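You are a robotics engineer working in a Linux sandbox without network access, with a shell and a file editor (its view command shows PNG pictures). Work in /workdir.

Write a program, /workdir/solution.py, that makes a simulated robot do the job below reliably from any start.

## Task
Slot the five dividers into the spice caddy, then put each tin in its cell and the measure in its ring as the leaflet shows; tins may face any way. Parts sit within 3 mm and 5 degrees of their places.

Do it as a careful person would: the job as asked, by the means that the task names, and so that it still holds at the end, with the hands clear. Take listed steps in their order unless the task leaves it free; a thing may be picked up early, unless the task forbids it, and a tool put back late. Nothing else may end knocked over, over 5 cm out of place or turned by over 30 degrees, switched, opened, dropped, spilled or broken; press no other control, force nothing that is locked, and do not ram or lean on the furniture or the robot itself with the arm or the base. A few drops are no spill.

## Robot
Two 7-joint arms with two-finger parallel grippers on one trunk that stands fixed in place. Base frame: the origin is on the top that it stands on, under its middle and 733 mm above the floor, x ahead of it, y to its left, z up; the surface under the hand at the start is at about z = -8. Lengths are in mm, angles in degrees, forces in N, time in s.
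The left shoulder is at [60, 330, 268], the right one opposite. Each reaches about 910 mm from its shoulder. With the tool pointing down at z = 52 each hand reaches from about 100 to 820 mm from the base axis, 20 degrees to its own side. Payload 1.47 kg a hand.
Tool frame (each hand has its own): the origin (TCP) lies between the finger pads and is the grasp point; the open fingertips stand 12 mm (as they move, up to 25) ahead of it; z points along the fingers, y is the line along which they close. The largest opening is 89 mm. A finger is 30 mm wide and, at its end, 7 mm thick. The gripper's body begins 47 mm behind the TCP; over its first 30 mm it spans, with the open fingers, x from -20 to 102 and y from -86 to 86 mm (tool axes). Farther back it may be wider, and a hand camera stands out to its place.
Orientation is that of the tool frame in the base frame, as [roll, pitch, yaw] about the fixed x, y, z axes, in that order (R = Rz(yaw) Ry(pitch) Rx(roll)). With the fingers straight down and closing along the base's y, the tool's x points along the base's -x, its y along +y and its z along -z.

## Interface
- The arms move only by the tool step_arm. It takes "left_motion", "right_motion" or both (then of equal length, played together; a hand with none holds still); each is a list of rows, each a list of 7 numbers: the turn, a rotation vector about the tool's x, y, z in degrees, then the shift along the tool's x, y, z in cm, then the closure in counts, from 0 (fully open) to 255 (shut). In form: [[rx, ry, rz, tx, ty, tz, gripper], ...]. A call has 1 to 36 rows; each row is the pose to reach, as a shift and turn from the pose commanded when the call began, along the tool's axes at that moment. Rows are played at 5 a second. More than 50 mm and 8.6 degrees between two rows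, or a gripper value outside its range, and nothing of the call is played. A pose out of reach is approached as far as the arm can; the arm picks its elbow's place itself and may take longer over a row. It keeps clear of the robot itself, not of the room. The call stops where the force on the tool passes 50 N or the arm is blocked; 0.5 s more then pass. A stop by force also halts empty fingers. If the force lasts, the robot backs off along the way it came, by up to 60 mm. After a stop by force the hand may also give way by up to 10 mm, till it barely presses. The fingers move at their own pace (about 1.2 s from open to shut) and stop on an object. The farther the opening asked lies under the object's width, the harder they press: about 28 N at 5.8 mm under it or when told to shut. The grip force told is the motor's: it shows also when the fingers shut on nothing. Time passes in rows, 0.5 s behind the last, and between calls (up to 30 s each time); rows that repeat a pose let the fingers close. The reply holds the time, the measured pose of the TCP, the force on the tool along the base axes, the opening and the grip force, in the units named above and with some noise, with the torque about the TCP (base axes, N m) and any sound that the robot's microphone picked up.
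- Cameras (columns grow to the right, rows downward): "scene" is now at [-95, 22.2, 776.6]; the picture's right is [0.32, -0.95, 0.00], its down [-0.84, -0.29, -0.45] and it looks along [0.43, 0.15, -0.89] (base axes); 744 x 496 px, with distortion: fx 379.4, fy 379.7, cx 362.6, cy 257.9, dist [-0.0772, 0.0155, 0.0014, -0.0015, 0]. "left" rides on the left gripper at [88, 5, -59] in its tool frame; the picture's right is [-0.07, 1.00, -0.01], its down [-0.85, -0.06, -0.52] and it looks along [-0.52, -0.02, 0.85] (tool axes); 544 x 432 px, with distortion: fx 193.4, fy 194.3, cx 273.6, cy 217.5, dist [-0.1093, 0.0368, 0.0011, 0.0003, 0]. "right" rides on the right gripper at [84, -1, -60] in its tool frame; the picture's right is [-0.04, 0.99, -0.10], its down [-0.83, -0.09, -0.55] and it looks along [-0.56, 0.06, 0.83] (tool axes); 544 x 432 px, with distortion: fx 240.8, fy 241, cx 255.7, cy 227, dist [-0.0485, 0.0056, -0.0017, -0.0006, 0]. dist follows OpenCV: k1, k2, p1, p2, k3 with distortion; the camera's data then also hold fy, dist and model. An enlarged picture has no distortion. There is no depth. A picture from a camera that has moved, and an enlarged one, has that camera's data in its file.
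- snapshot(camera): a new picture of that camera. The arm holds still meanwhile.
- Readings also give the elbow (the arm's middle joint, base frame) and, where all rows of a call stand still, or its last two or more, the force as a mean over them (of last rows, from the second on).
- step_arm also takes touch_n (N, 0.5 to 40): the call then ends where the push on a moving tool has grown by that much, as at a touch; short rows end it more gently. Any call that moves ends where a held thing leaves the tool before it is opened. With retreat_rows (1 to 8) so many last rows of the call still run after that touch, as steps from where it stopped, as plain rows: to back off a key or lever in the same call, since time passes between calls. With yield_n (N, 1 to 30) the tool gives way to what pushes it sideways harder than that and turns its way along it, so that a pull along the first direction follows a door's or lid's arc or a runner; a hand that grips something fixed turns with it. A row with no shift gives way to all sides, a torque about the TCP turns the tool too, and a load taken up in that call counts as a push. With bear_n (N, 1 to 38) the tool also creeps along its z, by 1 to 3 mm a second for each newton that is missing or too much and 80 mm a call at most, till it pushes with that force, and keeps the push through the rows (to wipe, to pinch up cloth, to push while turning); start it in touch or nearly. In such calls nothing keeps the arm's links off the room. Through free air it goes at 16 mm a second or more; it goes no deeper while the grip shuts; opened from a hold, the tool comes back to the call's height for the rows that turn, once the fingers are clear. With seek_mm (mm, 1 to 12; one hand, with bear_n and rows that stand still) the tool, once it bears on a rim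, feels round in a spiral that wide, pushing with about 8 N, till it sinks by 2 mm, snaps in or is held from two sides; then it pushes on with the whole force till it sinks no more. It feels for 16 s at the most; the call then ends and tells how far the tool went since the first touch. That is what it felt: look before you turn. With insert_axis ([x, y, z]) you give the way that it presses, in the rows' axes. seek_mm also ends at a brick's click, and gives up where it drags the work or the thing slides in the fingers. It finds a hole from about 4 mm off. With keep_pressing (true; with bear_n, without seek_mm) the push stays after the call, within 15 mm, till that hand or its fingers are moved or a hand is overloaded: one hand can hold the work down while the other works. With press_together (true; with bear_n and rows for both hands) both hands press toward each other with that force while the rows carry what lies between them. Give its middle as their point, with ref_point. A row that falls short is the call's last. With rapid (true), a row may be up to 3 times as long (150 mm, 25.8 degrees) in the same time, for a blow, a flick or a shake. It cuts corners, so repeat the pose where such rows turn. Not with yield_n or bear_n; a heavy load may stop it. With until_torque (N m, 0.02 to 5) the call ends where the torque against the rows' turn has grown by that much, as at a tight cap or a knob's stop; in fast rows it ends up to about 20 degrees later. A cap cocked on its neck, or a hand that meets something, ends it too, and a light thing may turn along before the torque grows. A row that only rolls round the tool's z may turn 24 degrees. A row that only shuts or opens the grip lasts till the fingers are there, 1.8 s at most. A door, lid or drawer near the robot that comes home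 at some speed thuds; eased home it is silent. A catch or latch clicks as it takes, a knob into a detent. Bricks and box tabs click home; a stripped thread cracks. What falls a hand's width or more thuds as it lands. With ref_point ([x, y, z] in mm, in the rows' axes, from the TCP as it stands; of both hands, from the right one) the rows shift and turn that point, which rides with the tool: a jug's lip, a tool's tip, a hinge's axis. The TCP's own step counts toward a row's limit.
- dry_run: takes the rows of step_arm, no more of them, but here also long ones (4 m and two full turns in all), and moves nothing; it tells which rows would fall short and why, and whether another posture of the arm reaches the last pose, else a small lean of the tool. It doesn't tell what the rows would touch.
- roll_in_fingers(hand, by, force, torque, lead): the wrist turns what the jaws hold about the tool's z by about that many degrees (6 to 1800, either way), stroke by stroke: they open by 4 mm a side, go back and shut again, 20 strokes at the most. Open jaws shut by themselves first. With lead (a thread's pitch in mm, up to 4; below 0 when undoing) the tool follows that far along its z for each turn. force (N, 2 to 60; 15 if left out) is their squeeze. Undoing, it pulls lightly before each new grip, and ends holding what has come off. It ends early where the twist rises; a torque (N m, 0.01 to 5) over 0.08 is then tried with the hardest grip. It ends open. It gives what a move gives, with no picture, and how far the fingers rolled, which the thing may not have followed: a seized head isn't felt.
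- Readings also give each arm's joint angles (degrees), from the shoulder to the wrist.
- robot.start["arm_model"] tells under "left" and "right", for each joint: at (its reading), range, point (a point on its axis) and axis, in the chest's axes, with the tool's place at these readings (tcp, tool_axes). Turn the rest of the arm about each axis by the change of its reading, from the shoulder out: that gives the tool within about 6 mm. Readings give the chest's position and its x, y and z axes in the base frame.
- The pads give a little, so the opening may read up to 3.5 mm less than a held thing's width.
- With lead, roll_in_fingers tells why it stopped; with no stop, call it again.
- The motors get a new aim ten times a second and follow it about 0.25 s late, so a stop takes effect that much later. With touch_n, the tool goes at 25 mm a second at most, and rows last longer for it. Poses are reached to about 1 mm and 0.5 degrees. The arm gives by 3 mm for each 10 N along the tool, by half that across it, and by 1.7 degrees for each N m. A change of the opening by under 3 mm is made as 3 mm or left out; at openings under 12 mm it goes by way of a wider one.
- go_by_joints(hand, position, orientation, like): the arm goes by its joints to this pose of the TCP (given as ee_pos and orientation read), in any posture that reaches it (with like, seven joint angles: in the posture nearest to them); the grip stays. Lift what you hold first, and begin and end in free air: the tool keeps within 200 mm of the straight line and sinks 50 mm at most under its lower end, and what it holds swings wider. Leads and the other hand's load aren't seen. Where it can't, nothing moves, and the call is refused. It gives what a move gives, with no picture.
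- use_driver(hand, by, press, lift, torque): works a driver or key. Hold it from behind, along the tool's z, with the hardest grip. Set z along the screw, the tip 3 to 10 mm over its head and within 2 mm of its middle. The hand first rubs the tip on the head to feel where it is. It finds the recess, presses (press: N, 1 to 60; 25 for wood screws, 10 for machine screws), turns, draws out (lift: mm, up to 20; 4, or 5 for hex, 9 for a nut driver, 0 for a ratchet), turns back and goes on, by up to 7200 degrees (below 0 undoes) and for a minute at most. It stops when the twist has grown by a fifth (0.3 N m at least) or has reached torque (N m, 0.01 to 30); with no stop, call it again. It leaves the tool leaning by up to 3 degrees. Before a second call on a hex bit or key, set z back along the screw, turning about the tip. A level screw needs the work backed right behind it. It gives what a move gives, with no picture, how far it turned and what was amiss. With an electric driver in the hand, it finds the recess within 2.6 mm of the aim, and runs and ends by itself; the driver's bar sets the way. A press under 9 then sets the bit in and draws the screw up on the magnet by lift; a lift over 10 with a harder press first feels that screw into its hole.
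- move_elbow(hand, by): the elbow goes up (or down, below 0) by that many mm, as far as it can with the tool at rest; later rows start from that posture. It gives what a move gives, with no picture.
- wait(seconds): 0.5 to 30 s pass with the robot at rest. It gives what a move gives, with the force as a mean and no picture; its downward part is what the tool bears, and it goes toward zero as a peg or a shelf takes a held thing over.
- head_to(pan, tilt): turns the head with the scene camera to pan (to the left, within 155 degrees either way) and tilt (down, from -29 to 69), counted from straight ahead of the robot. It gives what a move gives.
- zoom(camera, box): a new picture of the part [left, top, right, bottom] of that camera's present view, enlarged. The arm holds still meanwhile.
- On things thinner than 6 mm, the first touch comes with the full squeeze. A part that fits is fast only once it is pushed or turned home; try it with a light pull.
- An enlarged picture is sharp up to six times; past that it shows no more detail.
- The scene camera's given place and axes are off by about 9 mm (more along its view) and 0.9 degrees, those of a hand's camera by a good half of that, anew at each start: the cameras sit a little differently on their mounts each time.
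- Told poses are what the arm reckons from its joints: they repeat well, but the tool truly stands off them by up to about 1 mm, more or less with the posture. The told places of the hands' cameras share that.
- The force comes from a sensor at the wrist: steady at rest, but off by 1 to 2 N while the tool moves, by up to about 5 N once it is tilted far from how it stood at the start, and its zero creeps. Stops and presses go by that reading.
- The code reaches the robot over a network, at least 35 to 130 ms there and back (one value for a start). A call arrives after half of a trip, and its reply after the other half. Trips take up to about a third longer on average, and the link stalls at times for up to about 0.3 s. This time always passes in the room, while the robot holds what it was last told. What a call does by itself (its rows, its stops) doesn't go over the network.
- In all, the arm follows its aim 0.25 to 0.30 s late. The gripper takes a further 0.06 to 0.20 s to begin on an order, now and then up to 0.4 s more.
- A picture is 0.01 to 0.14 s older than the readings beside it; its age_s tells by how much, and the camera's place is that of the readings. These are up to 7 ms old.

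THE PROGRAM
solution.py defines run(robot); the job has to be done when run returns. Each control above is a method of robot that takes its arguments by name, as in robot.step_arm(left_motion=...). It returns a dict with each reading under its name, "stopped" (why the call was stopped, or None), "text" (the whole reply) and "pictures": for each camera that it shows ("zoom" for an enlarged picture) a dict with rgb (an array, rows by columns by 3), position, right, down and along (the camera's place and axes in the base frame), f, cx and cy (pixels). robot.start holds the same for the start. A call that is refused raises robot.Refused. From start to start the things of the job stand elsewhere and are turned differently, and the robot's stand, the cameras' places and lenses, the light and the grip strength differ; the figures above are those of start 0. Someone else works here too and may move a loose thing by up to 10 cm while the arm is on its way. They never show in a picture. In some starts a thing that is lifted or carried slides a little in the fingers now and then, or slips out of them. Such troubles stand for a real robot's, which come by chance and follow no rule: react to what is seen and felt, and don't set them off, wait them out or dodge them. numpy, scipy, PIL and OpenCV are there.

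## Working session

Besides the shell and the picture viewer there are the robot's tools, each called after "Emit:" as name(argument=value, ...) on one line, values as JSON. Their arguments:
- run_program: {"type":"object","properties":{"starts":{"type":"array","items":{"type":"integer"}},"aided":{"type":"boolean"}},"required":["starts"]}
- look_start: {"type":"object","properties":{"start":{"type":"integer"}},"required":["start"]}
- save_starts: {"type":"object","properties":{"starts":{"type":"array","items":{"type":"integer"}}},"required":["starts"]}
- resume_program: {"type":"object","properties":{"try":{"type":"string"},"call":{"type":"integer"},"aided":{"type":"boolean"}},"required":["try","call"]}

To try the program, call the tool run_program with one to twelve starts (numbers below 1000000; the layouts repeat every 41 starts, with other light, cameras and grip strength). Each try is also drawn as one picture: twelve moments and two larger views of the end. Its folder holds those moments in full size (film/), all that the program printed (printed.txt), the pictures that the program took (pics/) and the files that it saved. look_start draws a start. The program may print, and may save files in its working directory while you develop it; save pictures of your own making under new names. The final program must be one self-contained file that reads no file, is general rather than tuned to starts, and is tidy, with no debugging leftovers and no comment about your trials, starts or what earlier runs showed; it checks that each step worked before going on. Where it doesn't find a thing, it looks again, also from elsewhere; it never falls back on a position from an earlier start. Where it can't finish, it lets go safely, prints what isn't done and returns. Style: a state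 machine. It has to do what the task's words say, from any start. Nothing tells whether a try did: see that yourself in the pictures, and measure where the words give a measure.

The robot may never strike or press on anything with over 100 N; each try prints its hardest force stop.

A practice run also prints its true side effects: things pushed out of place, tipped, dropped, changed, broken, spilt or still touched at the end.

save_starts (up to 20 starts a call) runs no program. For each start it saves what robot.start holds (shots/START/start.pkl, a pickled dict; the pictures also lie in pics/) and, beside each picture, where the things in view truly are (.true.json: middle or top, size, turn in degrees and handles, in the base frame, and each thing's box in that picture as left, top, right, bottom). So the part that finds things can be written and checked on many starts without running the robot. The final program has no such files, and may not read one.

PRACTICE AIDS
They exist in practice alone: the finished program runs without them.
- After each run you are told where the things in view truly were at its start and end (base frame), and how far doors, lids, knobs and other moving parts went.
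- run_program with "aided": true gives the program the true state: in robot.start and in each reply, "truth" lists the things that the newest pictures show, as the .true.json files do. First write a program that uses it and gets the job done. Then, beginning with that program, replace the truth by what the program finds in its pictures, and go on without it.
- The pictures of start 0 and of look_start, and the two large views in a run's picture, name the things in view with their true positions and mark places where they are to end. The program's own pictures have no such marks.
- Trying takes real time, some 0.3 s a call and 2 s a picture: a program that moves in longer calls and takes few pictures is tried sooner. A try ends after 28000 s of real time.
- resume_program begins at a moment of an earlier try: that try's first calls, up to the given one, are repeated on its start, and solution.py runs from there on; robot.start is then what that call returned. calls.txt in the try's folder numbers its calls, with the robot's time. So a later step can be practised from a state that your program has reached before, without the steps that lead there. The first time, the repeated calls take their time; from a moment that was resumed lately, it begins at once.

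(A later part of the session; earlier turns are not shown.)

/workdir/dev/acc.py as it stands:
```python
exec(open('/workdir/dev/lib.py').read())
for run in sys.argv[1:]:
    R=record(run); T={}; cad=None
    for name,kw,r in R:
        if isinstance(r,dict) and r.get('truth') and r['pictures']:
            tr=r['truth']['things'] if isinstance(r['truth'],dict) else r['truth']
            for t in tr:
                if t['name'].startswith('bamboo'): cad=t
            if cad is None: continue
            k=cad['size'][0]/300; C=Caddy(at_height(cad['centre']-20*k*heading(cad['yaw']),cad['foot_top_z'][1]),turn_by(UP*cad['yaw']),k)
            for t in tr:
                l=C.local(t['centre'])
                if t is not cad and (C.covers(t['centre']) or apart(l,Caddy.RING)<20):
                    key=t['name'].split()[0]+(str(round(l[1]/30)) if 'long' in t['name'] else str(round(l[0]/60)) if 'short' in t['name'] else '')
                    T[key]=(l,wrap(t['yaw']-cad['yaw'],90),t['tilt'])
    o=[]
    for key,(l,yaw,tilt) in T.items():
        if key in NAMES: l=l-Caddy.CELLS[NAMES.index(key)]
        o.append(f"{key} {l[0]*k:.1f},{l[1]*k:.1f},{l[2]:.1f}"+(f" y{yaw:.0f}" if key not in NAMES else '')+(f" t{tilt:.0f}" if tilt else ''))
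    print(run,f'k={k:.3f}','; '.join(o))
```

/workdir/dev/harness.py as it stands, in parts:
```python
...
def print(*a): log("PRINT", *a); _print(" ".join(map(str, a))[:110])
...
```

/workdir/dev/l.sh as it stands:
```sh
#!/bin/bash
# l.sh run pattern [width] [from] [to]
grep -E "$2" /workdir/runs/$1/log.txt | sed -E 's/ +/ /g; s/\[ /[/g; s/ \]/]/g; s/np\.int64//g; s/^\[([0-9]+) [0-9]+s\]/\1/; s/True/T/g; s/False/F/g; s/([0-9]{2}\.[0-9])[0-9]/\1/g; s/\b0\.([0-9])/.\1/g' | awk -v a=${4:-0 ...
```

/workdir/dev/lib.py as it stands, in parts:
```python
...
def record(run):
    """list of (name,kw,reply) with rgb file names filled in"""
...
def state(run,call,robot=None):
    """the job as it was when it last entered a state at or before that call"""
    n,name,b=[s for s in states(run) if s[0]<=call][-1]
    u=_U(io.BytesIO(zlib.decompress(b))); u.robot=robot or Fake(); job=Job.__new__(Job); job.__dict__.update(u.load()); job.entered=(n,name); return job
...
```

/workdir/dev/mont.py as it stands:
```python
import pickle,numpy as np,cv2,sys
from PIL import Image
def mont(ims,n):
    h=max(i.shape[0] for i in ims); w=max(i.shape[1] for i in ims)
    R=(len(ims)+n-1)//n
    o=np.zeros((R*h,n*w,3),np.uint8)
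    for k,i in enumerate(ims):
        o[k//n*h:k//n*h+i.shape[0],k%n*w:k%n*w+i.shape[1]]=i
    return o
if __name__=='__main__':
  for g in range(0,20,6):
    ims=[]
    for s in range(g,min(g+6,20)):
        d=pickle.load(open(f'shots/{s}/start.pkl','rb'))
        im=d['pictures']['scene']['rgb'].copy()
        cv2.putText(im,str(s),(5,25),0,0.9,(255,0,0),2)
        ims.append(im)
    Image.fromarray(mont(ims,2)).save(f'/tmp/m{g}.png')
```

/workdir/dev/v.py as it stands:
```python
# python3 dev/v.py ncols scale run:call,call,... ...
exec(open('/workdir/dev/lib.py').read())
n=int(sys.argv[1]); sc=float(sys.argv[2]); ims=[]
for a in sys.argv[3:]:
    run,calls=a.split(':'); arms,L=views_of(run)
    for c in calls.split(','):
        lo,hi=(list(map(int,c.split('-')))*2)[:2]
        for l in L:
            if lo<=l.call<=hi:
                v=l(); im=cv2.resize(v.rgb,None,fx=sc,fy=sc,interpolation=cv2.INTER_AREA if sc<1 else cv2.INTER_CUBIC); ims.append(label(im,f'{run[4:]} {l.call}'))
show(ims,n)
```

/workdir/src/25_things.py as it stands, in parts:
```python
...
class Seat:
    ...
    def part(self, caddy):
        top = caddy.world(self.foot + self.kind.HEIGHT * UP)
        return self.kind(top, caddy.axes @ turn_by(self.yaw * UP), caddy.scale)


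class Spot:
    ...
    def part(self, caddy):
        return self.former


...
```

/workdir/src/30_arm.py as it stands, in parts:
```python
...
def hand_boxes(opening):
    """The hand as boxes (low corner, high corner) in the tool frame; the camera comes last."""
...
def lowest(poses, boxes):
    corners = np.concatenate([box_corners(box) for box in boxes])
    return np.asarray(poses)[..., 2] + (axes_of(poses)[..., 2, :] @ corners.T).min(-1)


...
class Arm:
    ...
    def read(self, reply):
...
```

Emit:
run_program(starts=[4,8,12,13,22,37], aided=true)

```text
start 4: the program ran to its end; ended at 973 s after 693 calls; force stops 0; side effects: none; picture: runs/020_start4/film.png
truly, at the start (base frame, mm): bamboo spice caddy middle [567.0, -75.0, -159.0], turned -16.0 degrees; long caddy divider middle [507.0, -461.0, -160.0], turned 175.0 degrees; long caddy divider middle [511.0, -415.0, -160.0], turned 175.0 degrees; short caddy divider middle [515.0, -369.0, -160.0], turned 175.0 degrees; short caddy divider middle [519.0, -323.0, -160.0], turned 175.0 degrees; short caddy divider middle [523.0, -276.0, -160.0], turned 175.0 degrees; caraway tin middle [523.0, 297.0, -146.0], turned 66.0 degrees; cayenne tin middle [803.0, 358.0, -149.0], turned -17.0 degrees; cinnamon tin middle [463.0, 215.0, -146.0], turned 74.0 degrees; fennel tin middle [608.0, 286.0, -146.0], turned 51.0 degrees; garlic tin middle [460.0, 400.0, -142.0], turned -23.0 degrees; juniper tin middle [632.0, 195.0, -146.0], turned -80.0 degrees; nigella tin middle [615.0, 369.0, -146.0], turned 52.0 degrees; oregano tin middle [546.0, 397.0, -146.0], turned 137.0 degrees; paprika tin middle [677.0, 280.0, -146.0], turned 76.0 degrees; poppy tin middle [447.0, 298.0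, -141.0], turned 170.0 degrees
truly, at the end (base frame, mm): bamboo spice caddy middle [568.0, -75.0, -159.0], turned -16.0 degrees; long caddy divider middle [540.0, -99.0, -154.0], turned 164.0 degrees; long caddy divider middle [557.0, -40.0, -154.0], turned 164.0 degrees; short caddy divider middle [608.0, -86.0, -154.0], turned -106.0 degrees; short caddy divider middle [549.0, -69.0, -154.0], turned -106.0 degrees; short caddy divider middle [489.0, -52.0, -154.0], turned -106.0 degrees; caraway tin middle [475.0, 15.0, -139.0], turned 35.0 degrees; cayenne tin middle [536.0, -2.0, -139.0], turned -55.0 degrees; cinnamon tin middle [595.0, -18.0, -139.0], turned 58.0 degrees; fennel tin middle [656.0, -35.0, -139.0], turned 28.0 degrees; garlic tin middle [459.0, -45.0, -139.0], turned -82.0 degrees; juniper tin middle [518.0, -61.0, -139.0], turned -125.0 degrees; nigella tin middle [579.0, -78.0, -139.0], turned -17.0 degrees; oregano tin middle [638.0, -95.0, -139.0], turned 54.0 degrees; paprika tin middle [442.0, -105.0, -139.0], turned 23.0 degrees; poppy tin middle [501.0, -121.0, -139.0], turned 115.0 degrees
The caddy is complete.

start 8: the program ran to its end; ended at 624 s after 402 calls; force stops 0; side effects: none; picture: runs/020_start8/film.png
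truly, at the start (base frame, mm): bamboo spice caddy middle [618.0, 18.0, -158.0], turned 166.0 degrees; long caddy divider middle [504.0, -407.0, -159.0], turned -9.0 degrees; long caddy divider middle [523.0, -383.0, -159.0], turned 171.0 degrees; short caddy divider middle [519.0, -314.0, -159.0], turned 5.0 degrees; short caddy divider middle [526.0, -268.0, -159.0], turned -9.0 degrees; short caddy divider middle [560.0, -216.0, -159.0], turned 7.0 degrees; caraway tin middle [683.0, 429.0, -145.0], turned -105.0 degrees; cayenne tin middle [820.0, 440.0, -149.0], turned 18.0 degrees; cinnamon tin middle [629.0, 266.0, -145.0], turned -63.0 degrees; fennel tin middle [721.0, 251.0, -141.0], turned 101.0 degrees; garlic tin middle [576.0, 347.0, -145.0], turned 60.0 degrees; juniper tin middle [848.0, 359.0, -149.0], turned -96.0 degrees; nigella tin middle [492.0, 260.0, -145.0], turned 70.0 degrees; oregano tin middle [570.0, 288.0, -145.0], turned -62.0 degrees; paprika tin middle [822.0, 228.0, -149.0], turned -64.0 degrees; poppy tin middle [568.0, 415.0, -145.0], turned 45.0 degrees
truly, at the end (base frame, mm): bamboo spice caddy middle [618.0, 18.0, -158.0], turned 166.0 degrees; long caddy divider middle [646.0, 44.0, -153.0], turned -14.0 degrees; long caddy divider middle [522.0, -383.0, -159.0], turned 171.0 degrees; short caddy divider middle [519.0, -314.0, -159.0], turned 5.0 degrees; short caddy divider middle [526.0, -268.0, -159.0], turned -9.0 degrees; short caddy divider middle [560.0, -216.0, -159.0], turned 7.0 degrees; caraway tin middle [683.0, 429.0, -145.0], turned -105.0 degrees; cayenne tin middle [820.0, 440.0, -149.0], turned 18.0 degrees; cinnamon tin middle [629.0, 266.0, -145.0], turned -63.0 degrees; fennel tin middle [721.0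, 251.0, -141.0], turned 101.0 degrees; garlic tin middle [576.0, 347.0, -145.0], turned 60.0 degrees; juniper tin middle [848.0, 359.0, -149.0], turned -96.0 degrees; nigella tin middle [492.0, 260.0, -145.0], turned 70.0 degrees; oregano tin middle [570.0, 288.0, -145.0], turned -62.0 degrees; paprika tin middle [822.0, 228.0, -149.0], turned -64.0 degrees; poppy tin middle [568.0, 415.0, -145.0], turned 45.0 degrees
Giving up: the long divider did not go down into its place.
Not done: long divider 1, long divider 2, short divider 1, short divider 2, short divider 3, tin 1 of row 1, t

start 12: the program ran to its end; ended at 1141 s after 827 calls; force stops 0; side effects: none; picture: runs/020_start12/film.png
truly, at the start (base frame, mm): bamboo spice caddy middle [558.0, -47.0, -159.0], turned 98.0 degrees; long caddy divider middle [616.0, -456.0, -160.0], turned 12.0 degrees; long caddy divider middle [623.0, -422.0, -160.0], turned 10.0 degrees; short caddy divider middle [614.0, -376.0, -160.0], turned 10.0 degrees; short caddy divider middle [622.0, -353.0, -160.0], turned 11.0 degrees; short caddy divider middle [580.0, -275.0, -160.0], turned 3.0 degrees; caraway tin middle [606.0, 187.0, -146.0], turned -101.0 degrees; cayenne tin middle [677.0, 417.0, -150.0], turned 26.0 degrees; cinnamon tin middle [419.0, 154.0, -146.0], turned 55.0 degrees; fennel tin middle [534.0, 294.0, -146.0], turned -14.0 degrees; garlic tin middle [466.0, 274.0, -146.0], turned -134.0 degrees; juniper tin middle [451.0, 354.0, -146.0], turned -154.0 degrees; nigella tin middle [562.0, 385.0, -146.0], turned -70.0 degrees; oregano tin middle [483.0, 198.0, -146.0], turned -158.0 degrees; paprika tin middle [757.0, 281.0, -150.0], turned -98.0 degrees; poppy tin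 middle [408.0, 254.0, -146.0], turned -51.0 degrees
truly, at the end (base frame, mm): bamboo spice caddy middle [558.0, -47.0, -159.0], turned 98.0 degrees; long caddy divider middle [592.0, -63.0, -154.0], turned 98.0 degrees; long caddy divider middle [530.0, -71.0, -154.0], turned 97.0 degrees; short caddy divider middle [570.0, -129.0, -154.0], turned 8.0 degrees; short caddy divider middle [562.0, -67.0, -154.0], turned 8.0 degrees; short caddy divider middle [553.0, -6.0, -154.0], turned 8.0 degrees; caraway tin middle [513.0, -168.0, -139.0], turned -154.0 degrees; cayenne tin middle [504.0, -106.0, -139.0], turned -34.0 degrees; cinnamon tin middle [495.0, -44.0, -139.0], turned 33.0 degrees; fennel tin middle [487.0, 17.0, -139.0], turned -59.0 degrees; garlic tin middle [575.0, -160.0, -139.0], turned -145.0 degrees; juniper tin middle [565.0, -97.0, -139.0], turned 168.0 degrees; nigella tin middle [556.0, -36.0, -139.0], turned -116.0 degrees; oregano tin middle [548.0, 27.0, -139.0], turned 179.0 degrees; paprika tin middle [636.0, -151.0, -139.0], turned -108.0 degrees; poppy tin middle [627.0, -90.0, -139.0], turned -58.0 degrees
The caddy is complete.

start 13: the program ran to its end; ended at 1097 s after 737 calls; force stops 0; side effects: none; picture: runs/020_start13/film.png
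truly, at the start (base frame, mm): bamboo spice caddy middle [275.0, 112.0, 12.0], turned -171.0 degrees; long caddy divider middle [302.0, 549.0, 11.0], turned 179.0 degrees; long caddy divider middle [302.0, 506.0, 11.0], turned 179.0 degrees; short caddy divider middle [301.0, 462.0, 11.0], turned 179.0 degrees; short caddy divider middle [304.0, 425.0, 11.0], turned -176.0 degrees; short caddy divider middle [292.0, 392.0, 11.0], turned -175.0 degrees; caraway tin middle [195.0, -361.0, 33.0], turned 49.0 degrees; cayenne tin middle [302.0, -296.0, 25.0], turned -95.0 degrees; cinnamon tin middle [430.0, -143.0, 25.0], turned -141.0 degrees; fennel tin middle [216.0, -127.0, 25.0], turned -49.0 degrees; garlic tin middle [299.0, -153.0, 25.0], turned 59.0 degrees; juniper tin middle [40.0, -219.0, 21.0], turned 45.0 degrees; nigella tin middle [382.0, -211.0, 25.0], turned 72.0 degrees; oregano tin middle [460.0, -312.0, 25.0], turned 77.0 degrees; paprika tin middle [228.0, -234.0, 25.0], turned -97.0 degrees; poppy tin middle [312.0, -217.0, 25.0], turned -11.0 degrees
truly, at the end (base frame, mm): bamboo spice caddy middle [276.0, 112.0, 12.0], turned -171.0 degrees; long caddy divider middle [290.0, 144.0, 17.0], turned -171.0 degrees; long caddy divider middle [299.0, 86.0, 17.0], turned -171.0 degrees; short caddy divider middle [352.0, 124.0, 17.0], turned 99.0 degrees; short caddy divider middle [295.0, 114.0, 17.0], turned 99.0 degrees; short caddy divider middle [238.0, 105.0, 17.0], turned 99.0 degrees; caraway tin middle [390.0, 71.0, 31.0], turned 135.0 degrees; cayenne tin middle [334.0, 61.0, 31.0], turned -56.0 degrees; cinnamon tin middle [276.0, 54.0, 31.0], turned -117.0 degrees; fennel tin middle [218.0, 43.0, 31.0], turned 5.0 degrees; garlic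 tin middle [382.0, 128.0, 31.0], turned 75.0 degrees; juniper tin middle [325.0, 120.0, 31.0], turned 31.0 degrees; nigella tin middle [266.0, 111.0, 31.0], turned 118.0 degrees; oregano tin middle [209.0, 101.0, 31.0], turned -116.0 degrees; paprika tin middle [372.0, 187.0, 31.0], turned -155.0 degrees; poppy tin middle [314.0, 177.0, 31.0], turned 21.0 degrees
Giving up: the left arm has no clear way to where it is needed.
Not done: measure

start 22: the program ran to its end; ended at 579 s after 394 calls; force stops 0; side effects: none; picture: runs/020_start22/film.png
truly, at the start (base frame, mm): bamboo spice caddy middle [303.0, 211.0, 10.0], turned -82.0 degrees; long caddy divider middle [294.0, 661.0, 9.0], turned 173.0 degrees; long caddy divider middle [307.0, 617.0, 9.0], turned 6.0 degrees; short caddy divider middle [312.0, 571.0, 9.0], turned -174.0 degrees; short caddy divider middle [317.0, 526.0, 9.0], turned -174.0 degrees; short caddy divider middle [341.0, 477.0, 9.0], turned 171.0 degrees; caraway tin middle [391.0, -187.0, 23.0], turned -132.0 degrees; cayenne tin middle [127.0, -220.0, 19.0], turned 154.0 degrees; cinnamon tin middle [335.0, -133.0, 23.0], turned -4.0 degrees; fennel tin middle [473.0, -176.0, 23.0], turned 64.0 degrees; garlic tin middle [435.0, -15.0, 23.0], turned 97.0 degrees; juniper tin middle [130.0, -53.0, 19.0], turned 140.0 degrees; nigella tin middle [374.0, -18.0, 23.0], turned 88.0 degrees; oregano tin middle [273.0, -114.0, 23.0], turned -169.0 degrees; paprika tin middle [143.0, -136.0, 19.0], turned -162.0 degrees; poppy tin middle [456.0, -114.0, 23.0], turned -99.0 degrees
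truly, at the end (base frame, mm): bamboo spice caddy middle [304.0, 211.0, 10.0], turned -82.0 degrees; long caddy divider middle [331.0, 234.0, 15.0], turned 98.0 degrees; long caddy divider middle [271.0, 226.0, 15.0], turned -82.0 degrees; short caddy divider middle [312.0, 571.0, 9.0], turned -174.0 degrees; short caddy divider middle [310.0, 170.0, 15.0], turned -172.0 degrees; short caddy divider middle [301.0, 230.0, 15.0], turned -172.0 degrees; caraway tin middle [391.0, -187.0, 23.0], turned -132.0 degrees; cayenne tin middle [127.0, -220.0, 19.0], turned 154.0 degrees; cinnamon tin middle [335.0, -133.0, 23.0], turned -4.0 degrees; fennel tin middle [473.0, -176.0, 23.0], turned 64.0 degrees; garlic tin middle [435.0, -15.0, 23.0], turned 97.0 degrees; juniper tin middle [130.0, -53.0, 19.0], turned 140.0 degrees; nigella tin middle [374.0, -18.0, 23.0], turned 88.0 degrees; oregano tin middle [273.0, -114.0, 23.0], turned -169.0 degrees; paprika tin middle [143.0, -136.0, 19.0], turned -162.0 degrees; poppy tin middle [456.0, -114.0, 23.0], turned -99.0 degrees
Giving up: the short divider can't be set down as it is held.
Not done: short divider 1, tin 1 of row 1, tin 2 of row 1, tin 3 of row 1, tin 4 of row 1, tin 1 of row 2, tin

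start 37: the program ran to its end; ended at 599 s after 396 calls; force stops 0; side effects: none; picture: runs/020_start37/film.png
truly, at the start (base frame, mm): bamboo spice caddy middle [650.0, -93.0, -164.0], turned -170.0 degrees; long caddy divider middle [685.0, -565.0, -165.0], turned 7.0 degrees; long caddy divider middle [679.0, -519.0, -165.0], turned -162.0 degrees; short caddy divider middle [664.0, -451.0, -165.0], turned 6.0 degrees; short caddy divider middle [668.0, -426.0, -165.0], turned 7.0 degrees; short caddy divider middle [674.0, -386.0, -165.0], turned 2.0 degrees; caraway tin middle [510.0, 261.0, -151.0], turned 36.0 degrees; cayenne tin middle [511.0, 111.0, -151.0], turned -90.0 degrees; cinnamon tin middle [453.0, 106.0, -151.0], turned -36.0 degrees; fennel tin middle [640.0, 203.0, -151.0], turned -48.0 degrees; garlic tin middle [397.0, 253.0, -151.0], turned 60.0 degrees; juniper tin middle [752.0, 275.0, -155.0], turned -46.0 degrees; nigella tin middle [565.0, 281.0, -151.0], turned 73.0 degrees; oregano tin middle [583.0, 192.0, -151.0], turned 115.0 degrees; paprika tin middle [523.0, 174.0, -151.0], turned -54.0 degrees; poppy tin middle [619.0, 313.0, -151.0], turned -12.0 degrees
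truly, at the end (base frame, mm): bamboo spice caddy middle [650.0, -93.0, -164.0], turned -170.0 degrees; long caddy divider middle [664.0, -59.0, -159.0], turned 10.0 degrees; long caddy divider middle [676.0, -120.0, -159.0], turned -170.0 degrees; short caddy divider middle [664.0, -451.0, -165.0], turned 6.0 degrees; short caddy divider middle [668.0, -426.0, -165.0], turned 7.0 degrees; short caddy divider middle [670.0, -90.0, -159.0], turned 100.0 degrees; caraway tin middle [510.0, 261.0, -151.0], turned 36.0 degrees; cayenne tin middle [511.0, 111.0, -151.0], turned -90.0 degrees; cinnamon tin middle [453.0, 106.0, -151.0], turned -36.0 degrees; fennel tin middle [640.0, 203.0, -151.0], turned -48.0 degrees; garlic tin middle [397.0, 253.0, -151.0], turned 60.0 degrees; juniper tin middle [752.0, 275.0, -155.0], turned -46.0 degrees; nigella tin middle [565.0, 281.0, -151.0], turned 73.0 degrees; oregano tin middle [583.0, 192.0, -151.0], turned 115.0 degrees; paprika tin middle [523.0, 174.0, -151.0], turned -54.0 degrees; poppy tin middle [619.0, 313.0, -151.0], turned -12.0 degrees
Giving up: the short divider can't be set down as it is held.
Not done: short divider 1, short divider 2, short divider 3, tin 1 of row 1, tin 2 of row 1, tin 3 of row 1, t
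```

```bash
cd /workdir && python3 dev/acc.py 020_start4 020_start12 020_start13; dev/l.sh 020_start8 "PLAN|close|grip|in hand|caddy \[|dip|slide|work|down \[|pressed|TROUBLE|REFUSED|NO ROUTE|put back|stopped|calibrated" 170 | head -90
```

```text
020_start4 k=1.027 long1 0.3,30.6,-14.6 y0; long-1 0.2,-30.8,-14.6 y0; short1 62.0,0.5,-14.6 y0; short0 0.6,0.5,-14.6 y0; short-1 -61.7,0.3,-14.6 y0; fennel 1.7,1.1,0.0; cinnamon -0.0,0.6,0.0; cayenne 0.5,-0.2,0.0; caraway -1.3,-0.7,0.0; oregano 0.9,0.1,0.0; nigella 1.1,0.1,0.0; juniper -0.6,-0.3,0.0; garlic -0.1,-1.2,0.0; poppy -0.4,-1.1,0.0; paprika 0.1,-2.0,0.0
020_start12 k=1.033 long-1 0.1,-31.4,-14.5 y0; long1 0.8,31.1,-14.5 y-1; short1 62.0,-0.8,-14.5 y0; short0 0.3,-1.2,-14.5 y0; short-1 -62.2,-0.5,-14.5 y0; caraway 0.1,-0.6,0.0; cayenne 0.8,-0.3,0.0; cinnamon 1.4,-0.0,0.0; fennel 0.9,-0.6,0.0; garlic -0.6,-1.1,0.0; juniper 1.2,0.0,0.0; nigella 0.8,0.4,0.0; oregano 2.3,-0.4,0.0; paprika -0.2,-0.8,0.0; poppy -0.5,-0.3,0.0
020_start13 k=0.970 long1 0.8,29.3,-14.4 y0; long-1 0.6,-29.4,-14.4 y0; short-1 -57.5,0.0,-14.4 y0; short0 0.3,1.0,-14.4 y0; short1 58.0,1.0,-14.4 y0; caraway 0.5,0.1,0.0; cayenne -0.8,1.2,0.0; cinnamon -0.6,-0.9,0.0; fennel 0.2,0.9,0.0; garlic -0.5,0.8,0.0; juniper -1.1,-0.2,0.0; nigella 0.3,-0.6,0.0; oregano -0.0,0.4,0.0; paprika 0.1,-0.9,0.0; poppy 0.8,-0.1,0.0
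4 find_work
23 caddy [635.3 13.0 -136.0] 166.2 1.04 .8
52 stopped right stopped in row 7 (right hand): the force on the tool changed by as much as was asked; the commanded pose now lies on the row's line, as far along as t [6
53 calibrated right 8 [638.2 12.8 -138.2] 166.3 103.9 1.0 [.45 -2.08 .68 .16 -.03 -.05]
80 stopped left stopped in row 7 (left hand): the force on the tool changed by as much as was asked; the commanded pose now lies on the row's line, as far along as th [63
81 calibrated left 7 [638.1 13.3 -138.8] 166.3 103.7 1.0 [-4.69 1.62 8.72 -.21 .43 -.37]
142 PLAN long divider 2 right 8.71 T [531.3 -410.1 -134.6 -8.94 12.4 -0.] [671.9 37.1 -130.4 -13.7 12. -0.]
147 close [.72 .86 1.18] .55 1.0
150 grip 6.0 6.22 [.47 -.27 .23 -.02 .05 -0.] [.2 .2 -.1]
155 in hand [-1. 0. -0.] [0. 0. 0.] 1.98 6.0 [-.2 .5 -.8]
158 caddy [-.38 .51 .76] .03 1.0 ((35), (74))
161 dip T [-.4 .1 0.] [.02 .07 -.01]
162 slide .5 T [-2.9 -.2 -.6] [.01 -.06 -.01]
163 work .0 T 22.8 [-4.6 .3 -1.4] [-.01 -.05 .03]
165 work .0 T 14.5 [-.1 .1 -.2] [.02 .02 .02]
166 work .0 T 7.02 [-.2 .1 -0.] [.02 .03 0.]
167 work .0 T 2.42 [-1.6 2.9 -5.6] [-.01 .24 -.02]
169 work 1.8 T 2.42 [-.7 1. -6.1] [-.04 .03 -.03]
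171 stopped right stopped in row 4 (right hand): the force on the tool changed by as much as was asked; the commanded pose now lies on the row's line, as far along as t [
171 work 3.6 F 2.32 [-.1 .4 -1.4] [.04 .09 -.01]
171 down [-.73 .56 2.32 -.04 0. -0.]
176 pressed None [-.2 -.4 1.]
178 TROUBLE the long divider does not sit on the caddy's floor
183 caddy [.05 -.51 .55] .03 1.0 ((58), (72))
262 PLAN long divider 2 right 3.9 T [550.4 -387.0 -134.3 -9.02 12.1 0.] [672.2 37.1 -129.0 -13.6 12. -0.]
266 close [.69 .84 .8] .18 1.0
269 grip 6.0 6.22 [.55 .23 -.48 -.1 -.08 -.1] [-.4 -.2 0.]
274 in hand [-.25 -0. 0.] [0. 0. 0.] 2.2 6.0 [-.8 -.2 0.]
277 caddy [-.19 .63 -.59] -.05 1.0 ((35), (75))
280 dip T [-.6 .5 -3.7] [-.02 .33 .05]
282 slide .5 T [-1.2 .4 -5.6] [-.03 -0. .01]
283 work .0 T 30.3 [.4 2.4 -11.9] [-.09 -.42 -.02]
285 work 1.8 T 30.0 [1. 1.1 -12.1] [-.06 -.21 -.01]
287 stopped right stopped in row 12 (right hand): the force on the tool changed by as much as was asked; the commanded pose now lies on the row's line, as far along as [6
287 work 3.6 F 30.3 [.8 -.3 -2.1] [-.03 .01 .02]
288 stopped right stopped in row 13 (right hand): the force on the tool changed by as much as was asked; the commanded pose now lies on the row's line, as far along as [6
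288 work 5.4 F 30.4 [.5 -.6 -.9] [-.05 -.09 .04]
288 TROUBLE the long divider did not go down into its place
293 caddy [.25 -.53 .67] .02 1.0 ((56), (62))
298 stopped right stopped in row 15 (right hand): the force on the tool changed by as much as was asked; the commanded pose now lies on the row's line, as far along as [5
298 put back [1.05 -.27 -1.18 -.1 -.08 -0.] stopped in row 15 (right hand): the force on the tool changed by as much as was asked; the commanded pose now lies on the row'
300 PLAN long divider 2 right 3.9 T [549.5 -387.8 -133.5 -9.1 12.1 0.] [672.2 37.0 -128.9 -13.6 12. -0.]
302 close [-.51 .2 -1.49] .94 1.0
305 grip 6.4 6.22 [.99 -.27 .51 .16 .06 -0.] [.1 -.4 1.1]
310 in hand [-1.5 -0. -0.] [0. 0. 0.] 2.09 6.4 [.3 -.3 .1]
313 caddy [-.19 .56 -.6] .01 1.0 ((35), (75))
316 dip T [-.3 .2 -3.] [.02 .24 -.02]
318 slide .5 T [-1.1 -.2 -3.7] [-.04 .04 0.]
319 stopped right stopped in row 6 (right hand): the force on the tool changed by as much as was asked; the commanded pose now lies on the row's line, as far along as t [
319 work .0 F 29.9 [-.1 -.7 -2.] [-.01 -.21 .02]
320 work 1.8 T 30.1 [-.4 .2 -4.6] [-.04 -.03 .05]
321 stopped right stopped in row 14 (right hand): the force on the tool changed by as much as was asked; the commanded pose now lies on the row's line, as far along as [6
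321 work 3.6 F 30.1 [.4 -.1 -1.] [.04 -.04 .02]
322 stopped right stopped in row 14 (right hand): the force on the tool changed by as much as was asked; the commanded pose now lies on the row's line, as far along as [6
322 work 5.4 F 28.8 [-.1 .3 -.2] [.04 .02 -.02]
322 TROUBLE the long divider did not go down into its place
327 caddy [.19 -.41 .87] .0 1.0 ((56), (64))
332 stopped right stopped in row 14 (right hand): the force on the tool changed by as much as was asked; the commanded pose now lies on the row's line, as far along as [5
332 put back [.19 .13 .31 .26 -.14 -.1] stopped in row 14 (right hand): the force on the tool changed by as much as was asked; the commanded pose now lies on the row's li
334 PLAN long divider 2 right 3.9 T [549.9 -388.2 -134.7 -9.36 12.9 0.] [672.1 36.9 -128.6 -13.6 12. -0.]
336 close [1.27 -.01 .19] 1.14 1.0
339 grip 6.4 6.22 [.01 -.34 -.36 .18 .06 .2] [-.1 -.4 .6]
344 in hand [-.5 -0. -0.] [0. 0. 0.] 2.17 6.4 [-.5 .2 -.1]
347 caddy [-.29 .15 -.74] -.05 1.0 ((35), (75))
350 dip T [.4 .3 -2.1] [0. .18 0.]
352 slide .5 T [-1. .6 -3.8] [-.03 -.19 -.02]
353 stopped right stopped in row 7 (right hand): the force on the tool changed by as much as was asked; the commanded pose now lies on the row's line, as far along as t [
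353 work .0 F 29.8 [.1 .6 -1.7] [.03 .08 .02]
354 work 1.8 T 29.8 [1.3 .8 -2.9] [.03 -.15 .01]
356 work 3.6 T 29.6 [.2 1.8 -5.3] [-.07 -.12 -.02]
358 stopped right stopped in row 14 (right hand): the force on the tool changed by as much as was asked; the commanded pose now lies on the row's line, as far along as [6
358 work 5.4 F 29.8 [.9 .6 -1.9] [.03 -.11 -.01]
358 TROUBLE the long divider did not go down into its place
363 caddy [.32 -.47 .58] .03 1.0 ((56), (62))
368 stopped right stopped in row 15 (right hand): the force on the tool changed by as much as was asked; the commanded pose now lies on the row's line, as far along as [5
368 put back [-.09 -.24 .04 .08 -.44 -0.] stopped in row 15 (right hand): the force on the tool changed by as much as was asked; the commanded pose now lies on the row's 
370 PLAN long divider 2 right 3.9 T [548.5 -387.9 -134.4 -9.28 13.1 0.] [672.2 37.2 -128.8 -13.6 12. -0.]
372 close [.41 .54 .3] 1.4 1.0
375 grip 6.0 6.22 [-.21 -.17 -.28 -.22 .1 -.01] [0. -.1 .3]
380 in hand [-.25 0. -0.] [0. 0. 0.] 2.17 6.4 [.2 -.3 -.4]
383 caddy [-.39 .45 -.64] -.01 1.0 ((35), (74))
386 dip T [-.2 .5 -2.5] [.01 .27 .04]
388 slide .5 T [-.4 .4 -2.7] [.02 .1 0.]
389 stopped right stopped in row 7 (right hand): the force on the tool changed by as much as was asked; the commanded pose now lies on the row's line, as far along as t [
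389 work .0 F 30.1 [-.3 .4 -1.6] [.01 .12 -.01]
390 work 1.8 T 30.0 [-1.2 1.3 -5.7] [-.1 -.07 .01]
392 stopped right stopped in row 4 (right hand): the force on the tool changed by as much as was asked; the commanded pose now lies on the row's line, as far along as t [
392 work 3.6 F 30.0 [0. -.1 -.7] [.02 -.02 .01]
394 stopped right stopped in row 11 (right hand): the force on the tool changed by as much as was asked; the commanded pose now lies on the row's line, as far along as [6
394 work 5.4 F 30.1 [.7 0. -1.5] [.01 -.06 0.]
```

```bash
cd /workdir && cat dev/lib.py | head -120
```

```text
import sys,glob,json,pickle,os,time
sys.path.insert(0,'/workdir/dev')
from mont import mont
from PIL import Image
for _f in sorted(glob.glob('/workdir/src/*.py')): exec(compile(open(_f).read(),_f,'exec'))
np.set_printoptions(precision=2,suppress=True,linewidth=200)
def log(*a): print(*a)
def loadpic(f):
    d=json.load(open(f[:-4]+'.json')); d['rgb']=np.array(Image.open(f).convert('RGB')); return d
def show(ims,n=3,f='/tmp/m.png'):
    o=[]
    for i in ims:
        i=np.asarray(i)
        if i.ndim==2: i=np.dstack([(i-i.min())/(np.ptp(i.astype(float))+1e-9)*255]*3) if i.dtype!=bool else np.dstack([i*255]*3)
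        o.append(np.clip(i,0,255).astype('u1'))
    Image.fromarray(mont(o,n)).save(f)
def draw(view,pts,im=None,col=(255,0,0),sc=1,r=0):
    if im is None:
        im=cv2.resize(view.rgb*(0.6+0.4*view.free[...,None]),None,fx=sc,fy=sc,interpolation=cv2.INTER_CUBIC).clip(0,255).astype('u1')
    for p in view.project(np.reshape(pts,(-1,3))):
        p=(p+.5)*sc-.5
        if np.abs(p).max()<1e4: cv2.circle(im,(int(round(p[0])),int(round(p[1]))),r,col,-1)
    return im
def label(im,t,pos=(3,14),col=(255,0,0),s=.5):
    im=np.ascontiguousarray(np.clip(im,0,255).astype('u1')); cv2.putText(im,str(t),(int(pos[0]),int(pos[1])),0,s,col,1); return im
def record(run):
    """list of (name,kw,reply) with rgb file names filled in"""
    run=run if '/' in run else '/workdir/runs/'+run
    f=open(run+'/rec.pkl','rb'); R=[]
    while True:
        try: R.append(pickle.load(f))
        except EOFError: break
    files=sorted(glob.glob(run+'/pics/*.png'),key=lambda x:int(os.path.basename(x).split('_')[0]))
    by={}
    for x in files: by.setdefault(os.path.basename(x)[:-4].split('_')[1],[]).append(x)
    need={}
    for n,kw,r in R:
        if isinstance(r,dict):
            for k,p in r['pictures'].items(): need.setdefault(k,[]).append(p)
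    for k in need:
        if len(need[k])!=len(by.get(k,[])): print('pic count',k,len(need[k]),len(by.get(k,[])))
        for p,x in zip(need[k][::-1],by.get(k,[])[::-1]): p['file']=x
    return R
def full(r):
    r=dict(r); r['pictures']={k:dict(p,rgb=np.array(Image.open(p['file']).convert('RGB'))) for k,p in r['pictures'].items()}
    return r
def truth(s):
    th={}
    for k in (s%41,s%41+41):
      for c in ['scene','left','right']:
        f=f'/workdir/shots/{k}/pics/000_{c}.true.json'
        if os.path.exists(f):
            for t in json.load(open(f))['things']:
                if not any(u['name']==t['name'] and apart(u['centre'],t['centre'])<5 for u in th.values()): th[len(th)]=t
    return list(th.values())
class Fake:
    class Refused(Exception): pass
def views_of(run,mounts=None):
    """arms and the hand views of a recorded run; each view has .side .pose .call .opening"""
    R=record(run); r=Fake(); r.start=full(R[0][2]); V=[]; f=f'/workdir/runs/{run}/first.txt'; n=int(open(f).read()) if os.path.exists(f) else 0
    arms={a.side:a for a in state(run,n,r).room.arms} if n else {s:Arm(r,s) for s in('left','right')}
    for name,kw,rep in R[1:]:
        if not isinstance(rep,dict): continue
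        n+=1
        for s,a in arms.items():
            if s+'_ee_pos' in rep: a.read(rep)
        if name in('snapshot','zoom') and kw['camera'] in arms:
            a=arms[kw['camera']]; V.append(Lazy(a,rep,n,name))
    return arms,V
class Lazy:
    def __init__(s,a,rep,n,name): s.arm=a; s.side=a.side; s.pose=a.pose.copy(); s.opening=a.opening; s.rep=rep; s.call=n; s.name=name
    def __call__(s):
        a=s.arm; p=list(full(s.rep)['pictures'].values())[0]; a.pose,a.opening=s.pose,s.opening
        a.robot.snapshot=lambda camera:{'pictures':{camera:p}}
        v=a.look(); v.call=s.call; v.side=s.side; v.pose=s.pose; return v
def true_caddy(s):
    t=[t for t in truth(s) if t['name'].startswith('bamboo')][0]; k=t['size'][0]/300
    return at_height(t['centre']-20*k*heading(t['yaw']),t['foot_top_z'][1]),t['yaw'],k,t['foot_top_z'][0]
S7=[1,3,4,8,10,13,16,22,28,29,30,37]
import re
def calibrated(run,key='calibrated'):
    arms,L=views_of(run); cad={}
    for l in open(f'/workdir/runs/{run}/log.txt'):
        if '] '+key in l:
            side=l.split()[3]; n=[float(x) for x in re.findall(r'-?\d+\.?\d*',l.split(side)[1])]
            arms[side].mount=np.array(n[-6:]); cad[side]=Caddy(n[1:4],turn_by(UP*n[4]),n[5]/100)
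    return arms,{l.call:l for l in L},cad
def grid(im,n):
    im=im.copy(); im[::n,::4]=(0,0,255); im[::4,::n]=(0,0,255); return im
def ray(v,px):
    K=np.array([[v.focal[0],0,v.centre[0]],[0,v.focal[1],v.centre[1]],[0,0,1]])
    u=cv2.undistortPoints(np.array([[px]],float),K,v.distortion)[0,0]; return unit(v.axes@np.r_[u,1])
def tri(*a):
    A=np.zeros((3,3));b=np.zeros(3)
    for v,px in a: d=ray(v,px); M=np.eye(3)-np.outer(d,d); A+=M; b+=M@v.place
    return np.linalg.solve(A,b)
NAMES='caraway cayenne cinnamon fennel garlic juniper nigella oregano paprika poppy sumac turmeric'.split()
def true_room(s):
    r=Fake(); r.start=pickle.load(open(f'/workdir/shots/{s}/start.pkl','rb')); room=Room(r)
    p,yaw,k,tz=true_caddy(s); room.caddy=Caddy(p,turn_by(UP*yaw),k)
    f=f'/workdir/dev/leaf{s}.pkl'
    if not os.path.exists(f):
        V=[View(r.start['pictures']['scene'])]+[a.lens for a in room.arms]
        L=find_leaflet(V,room.caddy,tz); pickle.dump(L and (L.place,L.axes),open(f,'wb'))
    L=pickle.load(open(f,'rb')); room.leaflet=L and Leaflet(*L,1.0); sg=1 if tz>-90 else -1
    if not L or abs(wrap(room.leaflet.yaw+90*sg))>16: room.leaflet=Leaflet(at_height(p+[190*sg,0,0],tz),turn_by(-90*sg*UP),1.0)
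    for t in truth(s):
        kind=Tin if t['name'].endswith(' tin') else LongDivider if 'long' in t['name'] else ShortDivider if 'short' in t['name'] else Measure if 'measure' in t['name'] else None
        if kind:
            ax=turn_by(UP*t['yaw'])@turn_by([0,t['tilt'],0]); q=kind(t['centre']+ax[:,2]*kind.HEIGHT*k/2,ax,k); q.true=t['name']; room.parts.append(q)
    room.seats=list_seats(NAMES)
    return room

import io,zlib
class _U(pickle.Unpickler):
    def persistent_load(s,p): return globals()[p[1]] if p[0]=='c' else s.robot if p[0]=='r' else np.zeros(p[1],np.float32)
def states(run):
    f=open(f'/workdir/runs/{run}/states.pkl','rb'); S=[]
    while True:
        try: S.append(pickle.load(f))
```

```bash
cd /workdir && cat > dev/calls.py <<'EOF'
# calls.py run from to
exec(open('/workdir/dev/lib.py').read())
R=[r for r in record(sys.argv[1]) if isinstance(r[2],dict)]
first=int(open(f'/workdir/runs/{sys.argv[1]}/first.txt').read()) if os.path.exists(f'/workdir/runs/{sys.argv[1]}/first.txt') else 0
for i in range(int(sys.argv[2]),int(sys.argv[3])+1):
    name,kw,r=R[i-first]
    side='left' if 'left' in str(list(kw.keys()))+str(kw.get('hand'))+str(kw.get('camera')) else 'right'
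    if name=='wait': side=last
    last=side
    print(i,name,side[0],len(kw.get(side+'_motion',[])),np.array(r[side+'_ee_pos']),np.array(r[side+'_wrist_force']),r[side+'_grip_width'],(r.get('stopped') or '')[:60])
EOF
python3 dev/calls.py 020_start8 165 179; python3 dev/v.py 2 1 020_start8:177-179
```

```text
165 step_arm r 7 [ 672.3   36.3 -115.1] [ 0.1  0.3 -0.4] 6.0 
166 step_arm r 7 [ 672.    36.  -122.6] [ 0.1  0.3 -0.6] 6.0 
167 step_arm r 7 [ 672.3   37.  -127.2] [-3.1 -1.8  4.5] 6.0 
168 step_arm r 2 [ 672.3   36.9 -127.2] [-0.2 -0.4  3.4] 6.0 
169 step_arm r 14 [ 671.8   37.  -127.2] [-1.9 -0.1  5.2] 6.0 
170 step_arm r 2 [ 671.7   36.4 -127.1] [0.8 0.9 3.5] 6.4 
171 step_arm r 14 [ 672.5   36.9 -127.3] [-0.2  0.1  0.7] 6.4 stopped in row 4 (right hand): the force on the tool changed
172 step_arm r 2 [ 672.5   36.9 -127.3] [-0.1 -0.2 -0.3] 12.9 
173 step_arm r 4 [672.   36.8 -96.5] [-0.1  0.1 -0.3] 12.9 
174 step_arm r 2 [672.   36.8 -96.4] [-0.3  0.2 -0.4] 0.0 
175 step_arm r 3 [ 672.1   36.7 -102.1] [ 0.2  0.3 -0.2] 0.0 
176 step_arm r 8 [ 672.2   36.8 -111.9] [0.1 0.  0.4] 0.0 
177 step_arm r 3 [672.3  36.5 -58.1] [-0.1 -0.1 -0.1] 0.0 Traceback (most recent call last):
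  File "/workdir/dev/calls.py", line 10, in <module>
    print(i,name,side[0],len(kw.get(side+'_motion',[])),np.array(r[side+'_ee_pos']),np.array(r[side+'_wrist_force']),r[side+'_grip_width'],(r.get('stopped') or '')[:60])
                                                                 ~^^^^^^^^^^^^^^^^
KeyError: 'right_ee_pos'
```

```bash
cd /workdir && sed -i 's/    print(i,name,side\[0\]/    if side+"_ee_pos" not in r: print(i,name); continue\n    print(i,name,side[0]/' dev/calls.py && sed -n 120,160p dev/lib.py && cat > /tmp/a.py <<'EOF'
exec(open('/workdir/dev/lib.py').read())
j=state('020_start8',172)
room=j.room; t=j.transfer
placed=t.goal.part(room.caddy)
print(room.caddy.place,placed.place,t.place,lowest(t.place,hand_boxes(0)),t.arm.aim,t.arm.load.place)
EOF
python3 /tmp/a.py; grep -h pressed runs/020*/log.txt
```

```text
        try: S.append(pickle.load(f))
        except EOFError: return S
def state(run,call,robot=None):
    """the job as it was when it last entered a state at or before that call"""
    n,name,b=[s for s in states(run) if s[0]<=call][-1]
    u=_U(io.BytesIO(zlib.decompress(b))); u.robot=robot or Fake(); job=Job.__new__(Job); job.__dict__.update(u.load()); job.entered=(n,name); return job
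_VC={}
def view_at(run,call):
    """job and calibrated view of the picture taken at that call"""
    if run not in _VC: _VC[run]={l.call:l for l in views_of(run)[1]}
    l=_VC[run][call]; job=state(run,call-1); arm=[a for a in job.room.arms if a.side==l.side][0]; l.arm=arm
    return job,arm,l()
def outline_on(v,things,sc=1,cols=((255,0,0),(0,255,0),(0,80,255))):
    im=None
    for t,c in zip(things,itertools.cycle(cols)):
        p,_,_,sh=map(np.concatenate,zip(*t.outline(t.local(v.place)))); im=draw(v,t.world(p[sh]),im,c,sc,1)
    return im
[178 258s]    pressed 0.11 [0.1 0.  1.9]
[212 304s]    pressed 0.28 [-0.4 -0.3  0.7]
[246 352s]    pressed 0.02 [-0.2  0.2  0.4]
[305 437s]    pressed -0.0 [-0.1 -0.2  0.9]
[337 481s]    pressed 0.47 [-0.3 -0.2 -0.3]
[174 260s]    pressed -0.56 [-0.3  0.5  1.4]
[205 303s]    pressed -0.25 [0.1 0.1 0.5]
[239 352s]    pressed -0.52 [-0.2 -0.4  1.2]
[270 393s]    pressed -0.14 [0.  0.2 1.4]
[301 435s]    pressed -0.34 [0.1 0.4 0.7]
[170 253s]    pressed -0.24 [-0.4  0.2  0.9]
[202 299s]    pressed -0.42 [-0.2  0.3  0.8]
[236 347s]    pressed -0.11 [-0.1  0.   1.3]
[269 392s]    pressed -0.47 [0.2 0.4 0.3]
[203 293s]    pressed 0.09 [ 0.1 -0.7  1.2]
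[236 336s]    pressed -0.32 [0.1 0.5 1.1]
[268 389s]    pressed -0.06 [-0.3  0.2  0.3]
[178 271s]    pressed 0.29 [-0.3 -0.1  1.5]
[212 319s]    pressed -0.12 [-0.2  0.1  0.4]
[246 368s]    pressed -0.18 [-0.1  0.1  0.5]
[280 416s]    pressed -0.14 [0.3 0.3 1.3]
[313 462s]    pressed -0.36 [0.1 0.1 0.1]
[176 254s]    pressed None [-0.2 -0.4  1. ]Traceback (most recent call last):
  File "/tmp/a.py", line 5, in <module>
    print(room.caddy.place,placed.place,t.place,lowest(t.place,hand_boxes(0)),t.arm.aim,t.arm.load.place)
                                                                                        ^^^^^^^^^^^^^^^^
AttributeError: 'NoneType' object has no attribute 'place'
```

```bash
cd /workdir && cat > /tmp/a.py <<'EOF'
exec(open('/workdir/dev/lib.py').read())
j=state('020_start8',172)
room=j.room; t=j.transfer
placed=t.goal.part(room.caddy)
print(j.entered,room.caddy.place,placed.place,t.place,lowest(t.place,hand_boxes(0)),t.arm.aim)
EOF
python3 /tmp/a.py;  python3 dev/v.py 2 1 020_start8:178,179
```

```text
(172, 'press') [ 638.39   12.78 -138.04] [ 645.74   43.02 -138.04] [ 673.23   36.34 -129.62  -13.66   12.     -0.  ] -156.38023771624628 [ 672.67   36.86 -131.61  -13.64   12.     -0.  ]
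```

View /tmp/m.png

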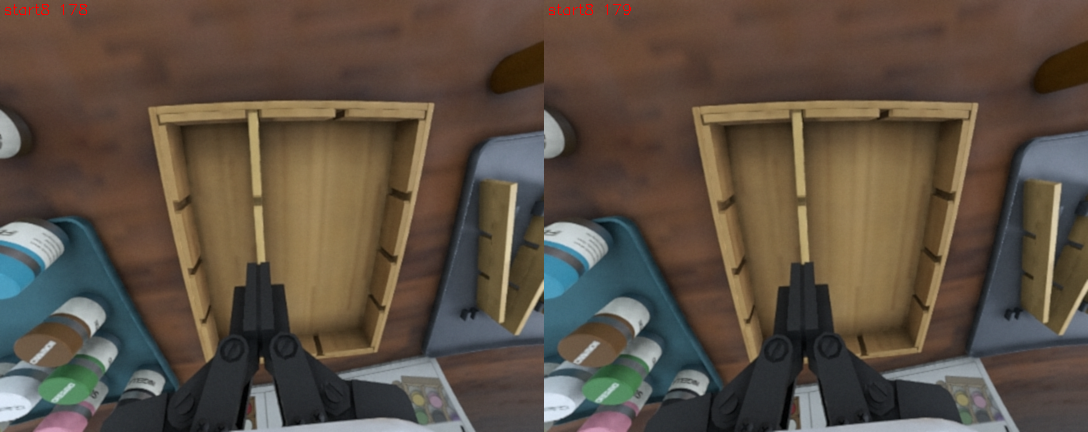

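```bash
cd /workdir && cat > /tmp/a.py <<'EOF'
exec(open('/workdir/dev/lib.py').read())
R=[r for r in record('020_start8') if isinstance(r[2],dict)]
for i in (169,170,171): print(np.array(R[i][1]['right_motion'])[:,3:6].round(2).tolist()[:5], R[i][2]['text'][:900],'\n')
import collections,re
C=collections.Counter()
for run in glob.glob('/workdir/runs/020*'):
    for n,kw,r in record(run):
        if isinstance(r,dict) and r.get('stopped'): C[re.sub(r'\d+','N',r['stopped'])]+=1
for k,v in C.items(): print(v,k)
print([k for k in R[171][2]])
EOF
python3 /tmp/a.py
```

```text
[[0.17, -0.04, 0.04], [0.05, -0.17, 0.02], [-0.13, -0.13, -0.01], [-0.18, 0.04, -0.01], [-0.06, 0.17, 0.02]] t: 244.7
left_ee_pos: [329.5, 598.4, 380.3]
left_orientation: [179.9, -10.1, 44.9]
left_wrist_force: [0.2, -0.1, -0.4]
left_moment: [0.02, 0.02, 0.02]
left_grip_width: 88.8
left_finger_force: 0.2
left_joint angles: [-45.1, -26.6, 0.1, 120.1, 0.1, 76.4, -0.1]
left_elbow: [1.0, 270.0, 553.9]
right_ee_pos: [671.8, 37.0, -127.2]
right_orientation: [-179.8, -12.2, -13.7]
right_wrist_force: [-1.9, -0.1, 5.2]
right_moment: [-0.12, 0.0, 0.02]
right_grip_width: 6.0
right_finger_force: 27.8
right_joint angles: [33.7, 77.7, -1.6, 54.8, -11.4, 39.6, 55.5]
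right_elbow: [308.1, -165.9, 279.1]
right joints allow a turn about the tool's z of: [140.0, -240.0]
chest position: [0.1, -0.1, 268.0]
chest axes: [[1.0, 0.0, 0.0001], [0.0, 1.0, 0.0], [-0.0001, 0.0, 1.0]] 

[[-0.08, 0.04, -0.02], [-0.08, 0.04, -0.02]] t: 245.7
left_ee_pos: [329.5, 598.5, 380.3]
left_orientation: [179.9, -10.1, 44.9]
left_wrist_force: [0.1, -0.1, -0.5]
left_moment: [0.01, 0.0, 0.03]
left_grip_width: 88.8
left_finger_force: 0.0
left_joint angles: [-45.1, -26.6, 0.1, 120.1, 0.1, 76.4, -0.1]
left_elbow: [1.0, 270.0, 553.9]
right_ee_pos: [671.7, 36.4, -127.1]
right_orientation: [-179.6, -12.2, -13.8]
right_wrist_force: [0.8, 0.9, 3.5]
right_moment: [-0.06, -0.24, -0.01]
right_grip_width: 6.4
right_finger_force: 27.3
right_joint angles: [33.6, 77.4, -1.5, 55.4, -11.4, 39.1, 55.4]
right_elbow: [307.9, -167.0, 280.0]
right joints allow a turn about the tool's z of: [140.0, -240.0]
chest position: [0.1, -0.1, 268.0]
chest axes: [[1.0, 0.0, 0.0001], [0.0, 1.0, 0.0], [-0.0001, 0.0, 1.0]] 

[[0.17, -0.04, 0.04], [0.34, -0.08, 0.07], [0.22, -0.22, 0.05], [0.1, -0.35, 0.03], [-0.07, -0.3, -0.0]] t: 247.0
left_ee_pos: [329.5, 598.5, 380.3]
left_orientation: [179.9, -10.1, 44.9]
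left_wrist_force: [0.1, -0.1, -0.4]
left_moment: [0.01, 0.01, 0.02]
left_grip_width: 88.8
left_finger_force: 0.0
left_joint angles: [-45.1, -26.6, 0.1, 120.1, 0.1, 76.4, -0.1]
left_elbow: [1.0, 270.0, 553.9]
right_ee_pos: [672.5, 36.9, -127.3]
right_orientation: [180.0, -12.0, -13.7]
right_wrist_force: [-0.2, 0.1, 0.7]
right_moment: [-0.06, -0.08, 0.02]
right_grip_width: 6.4
right_finger_force: 27.2
right_joint angles: [33.7, 78.1, -1.6, 54.0, -11.3, 40.2, 55.3]
right_elbow: [307.9, -166.0, 276.8]
right joints allow a turn about the tool's z of: [140.0, -240.0]
chest position: [0.1, -0.1, 268.0]
chest axes: [[1.0, 0.0, 0.0], [0.0, 1.0, 0.0], [0.0, 0.0, 1.0]]
stopped in row 4 (right hand): the force on the tool changed by as much as was asked; the commanded pose now lies on the row's line, as far along as t 

53 stopped in row N (right hand): the force on the tool changed by as much as was asked; the commanded pose now lies on the row's line, as far along as the tool got
41 stopped in row N (left hand): the force on the tool changed by as much as was asked; the commanded pose now lies on the row's line, as far along as the tool got
['stopped', 'text', 't', 'left_ee_pos', 'left_orientation', 'left_wrist_force', 'left_moment', 'left_grip_width', 'left_finger_force', 'left_joint angles', 'left_elbow', 'right_ee_pos', 'right_orientation', 'right_wrist_force', 'right_moment', 'right_grip_width', 'right_finger_force', 'right_joint angles', 'right_elbow', "right joints allow a turn about the tool's z of", 'chest position', 'chest axes', 'stopped in row 4 (right hand)', 'truth', 'pictures']
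```

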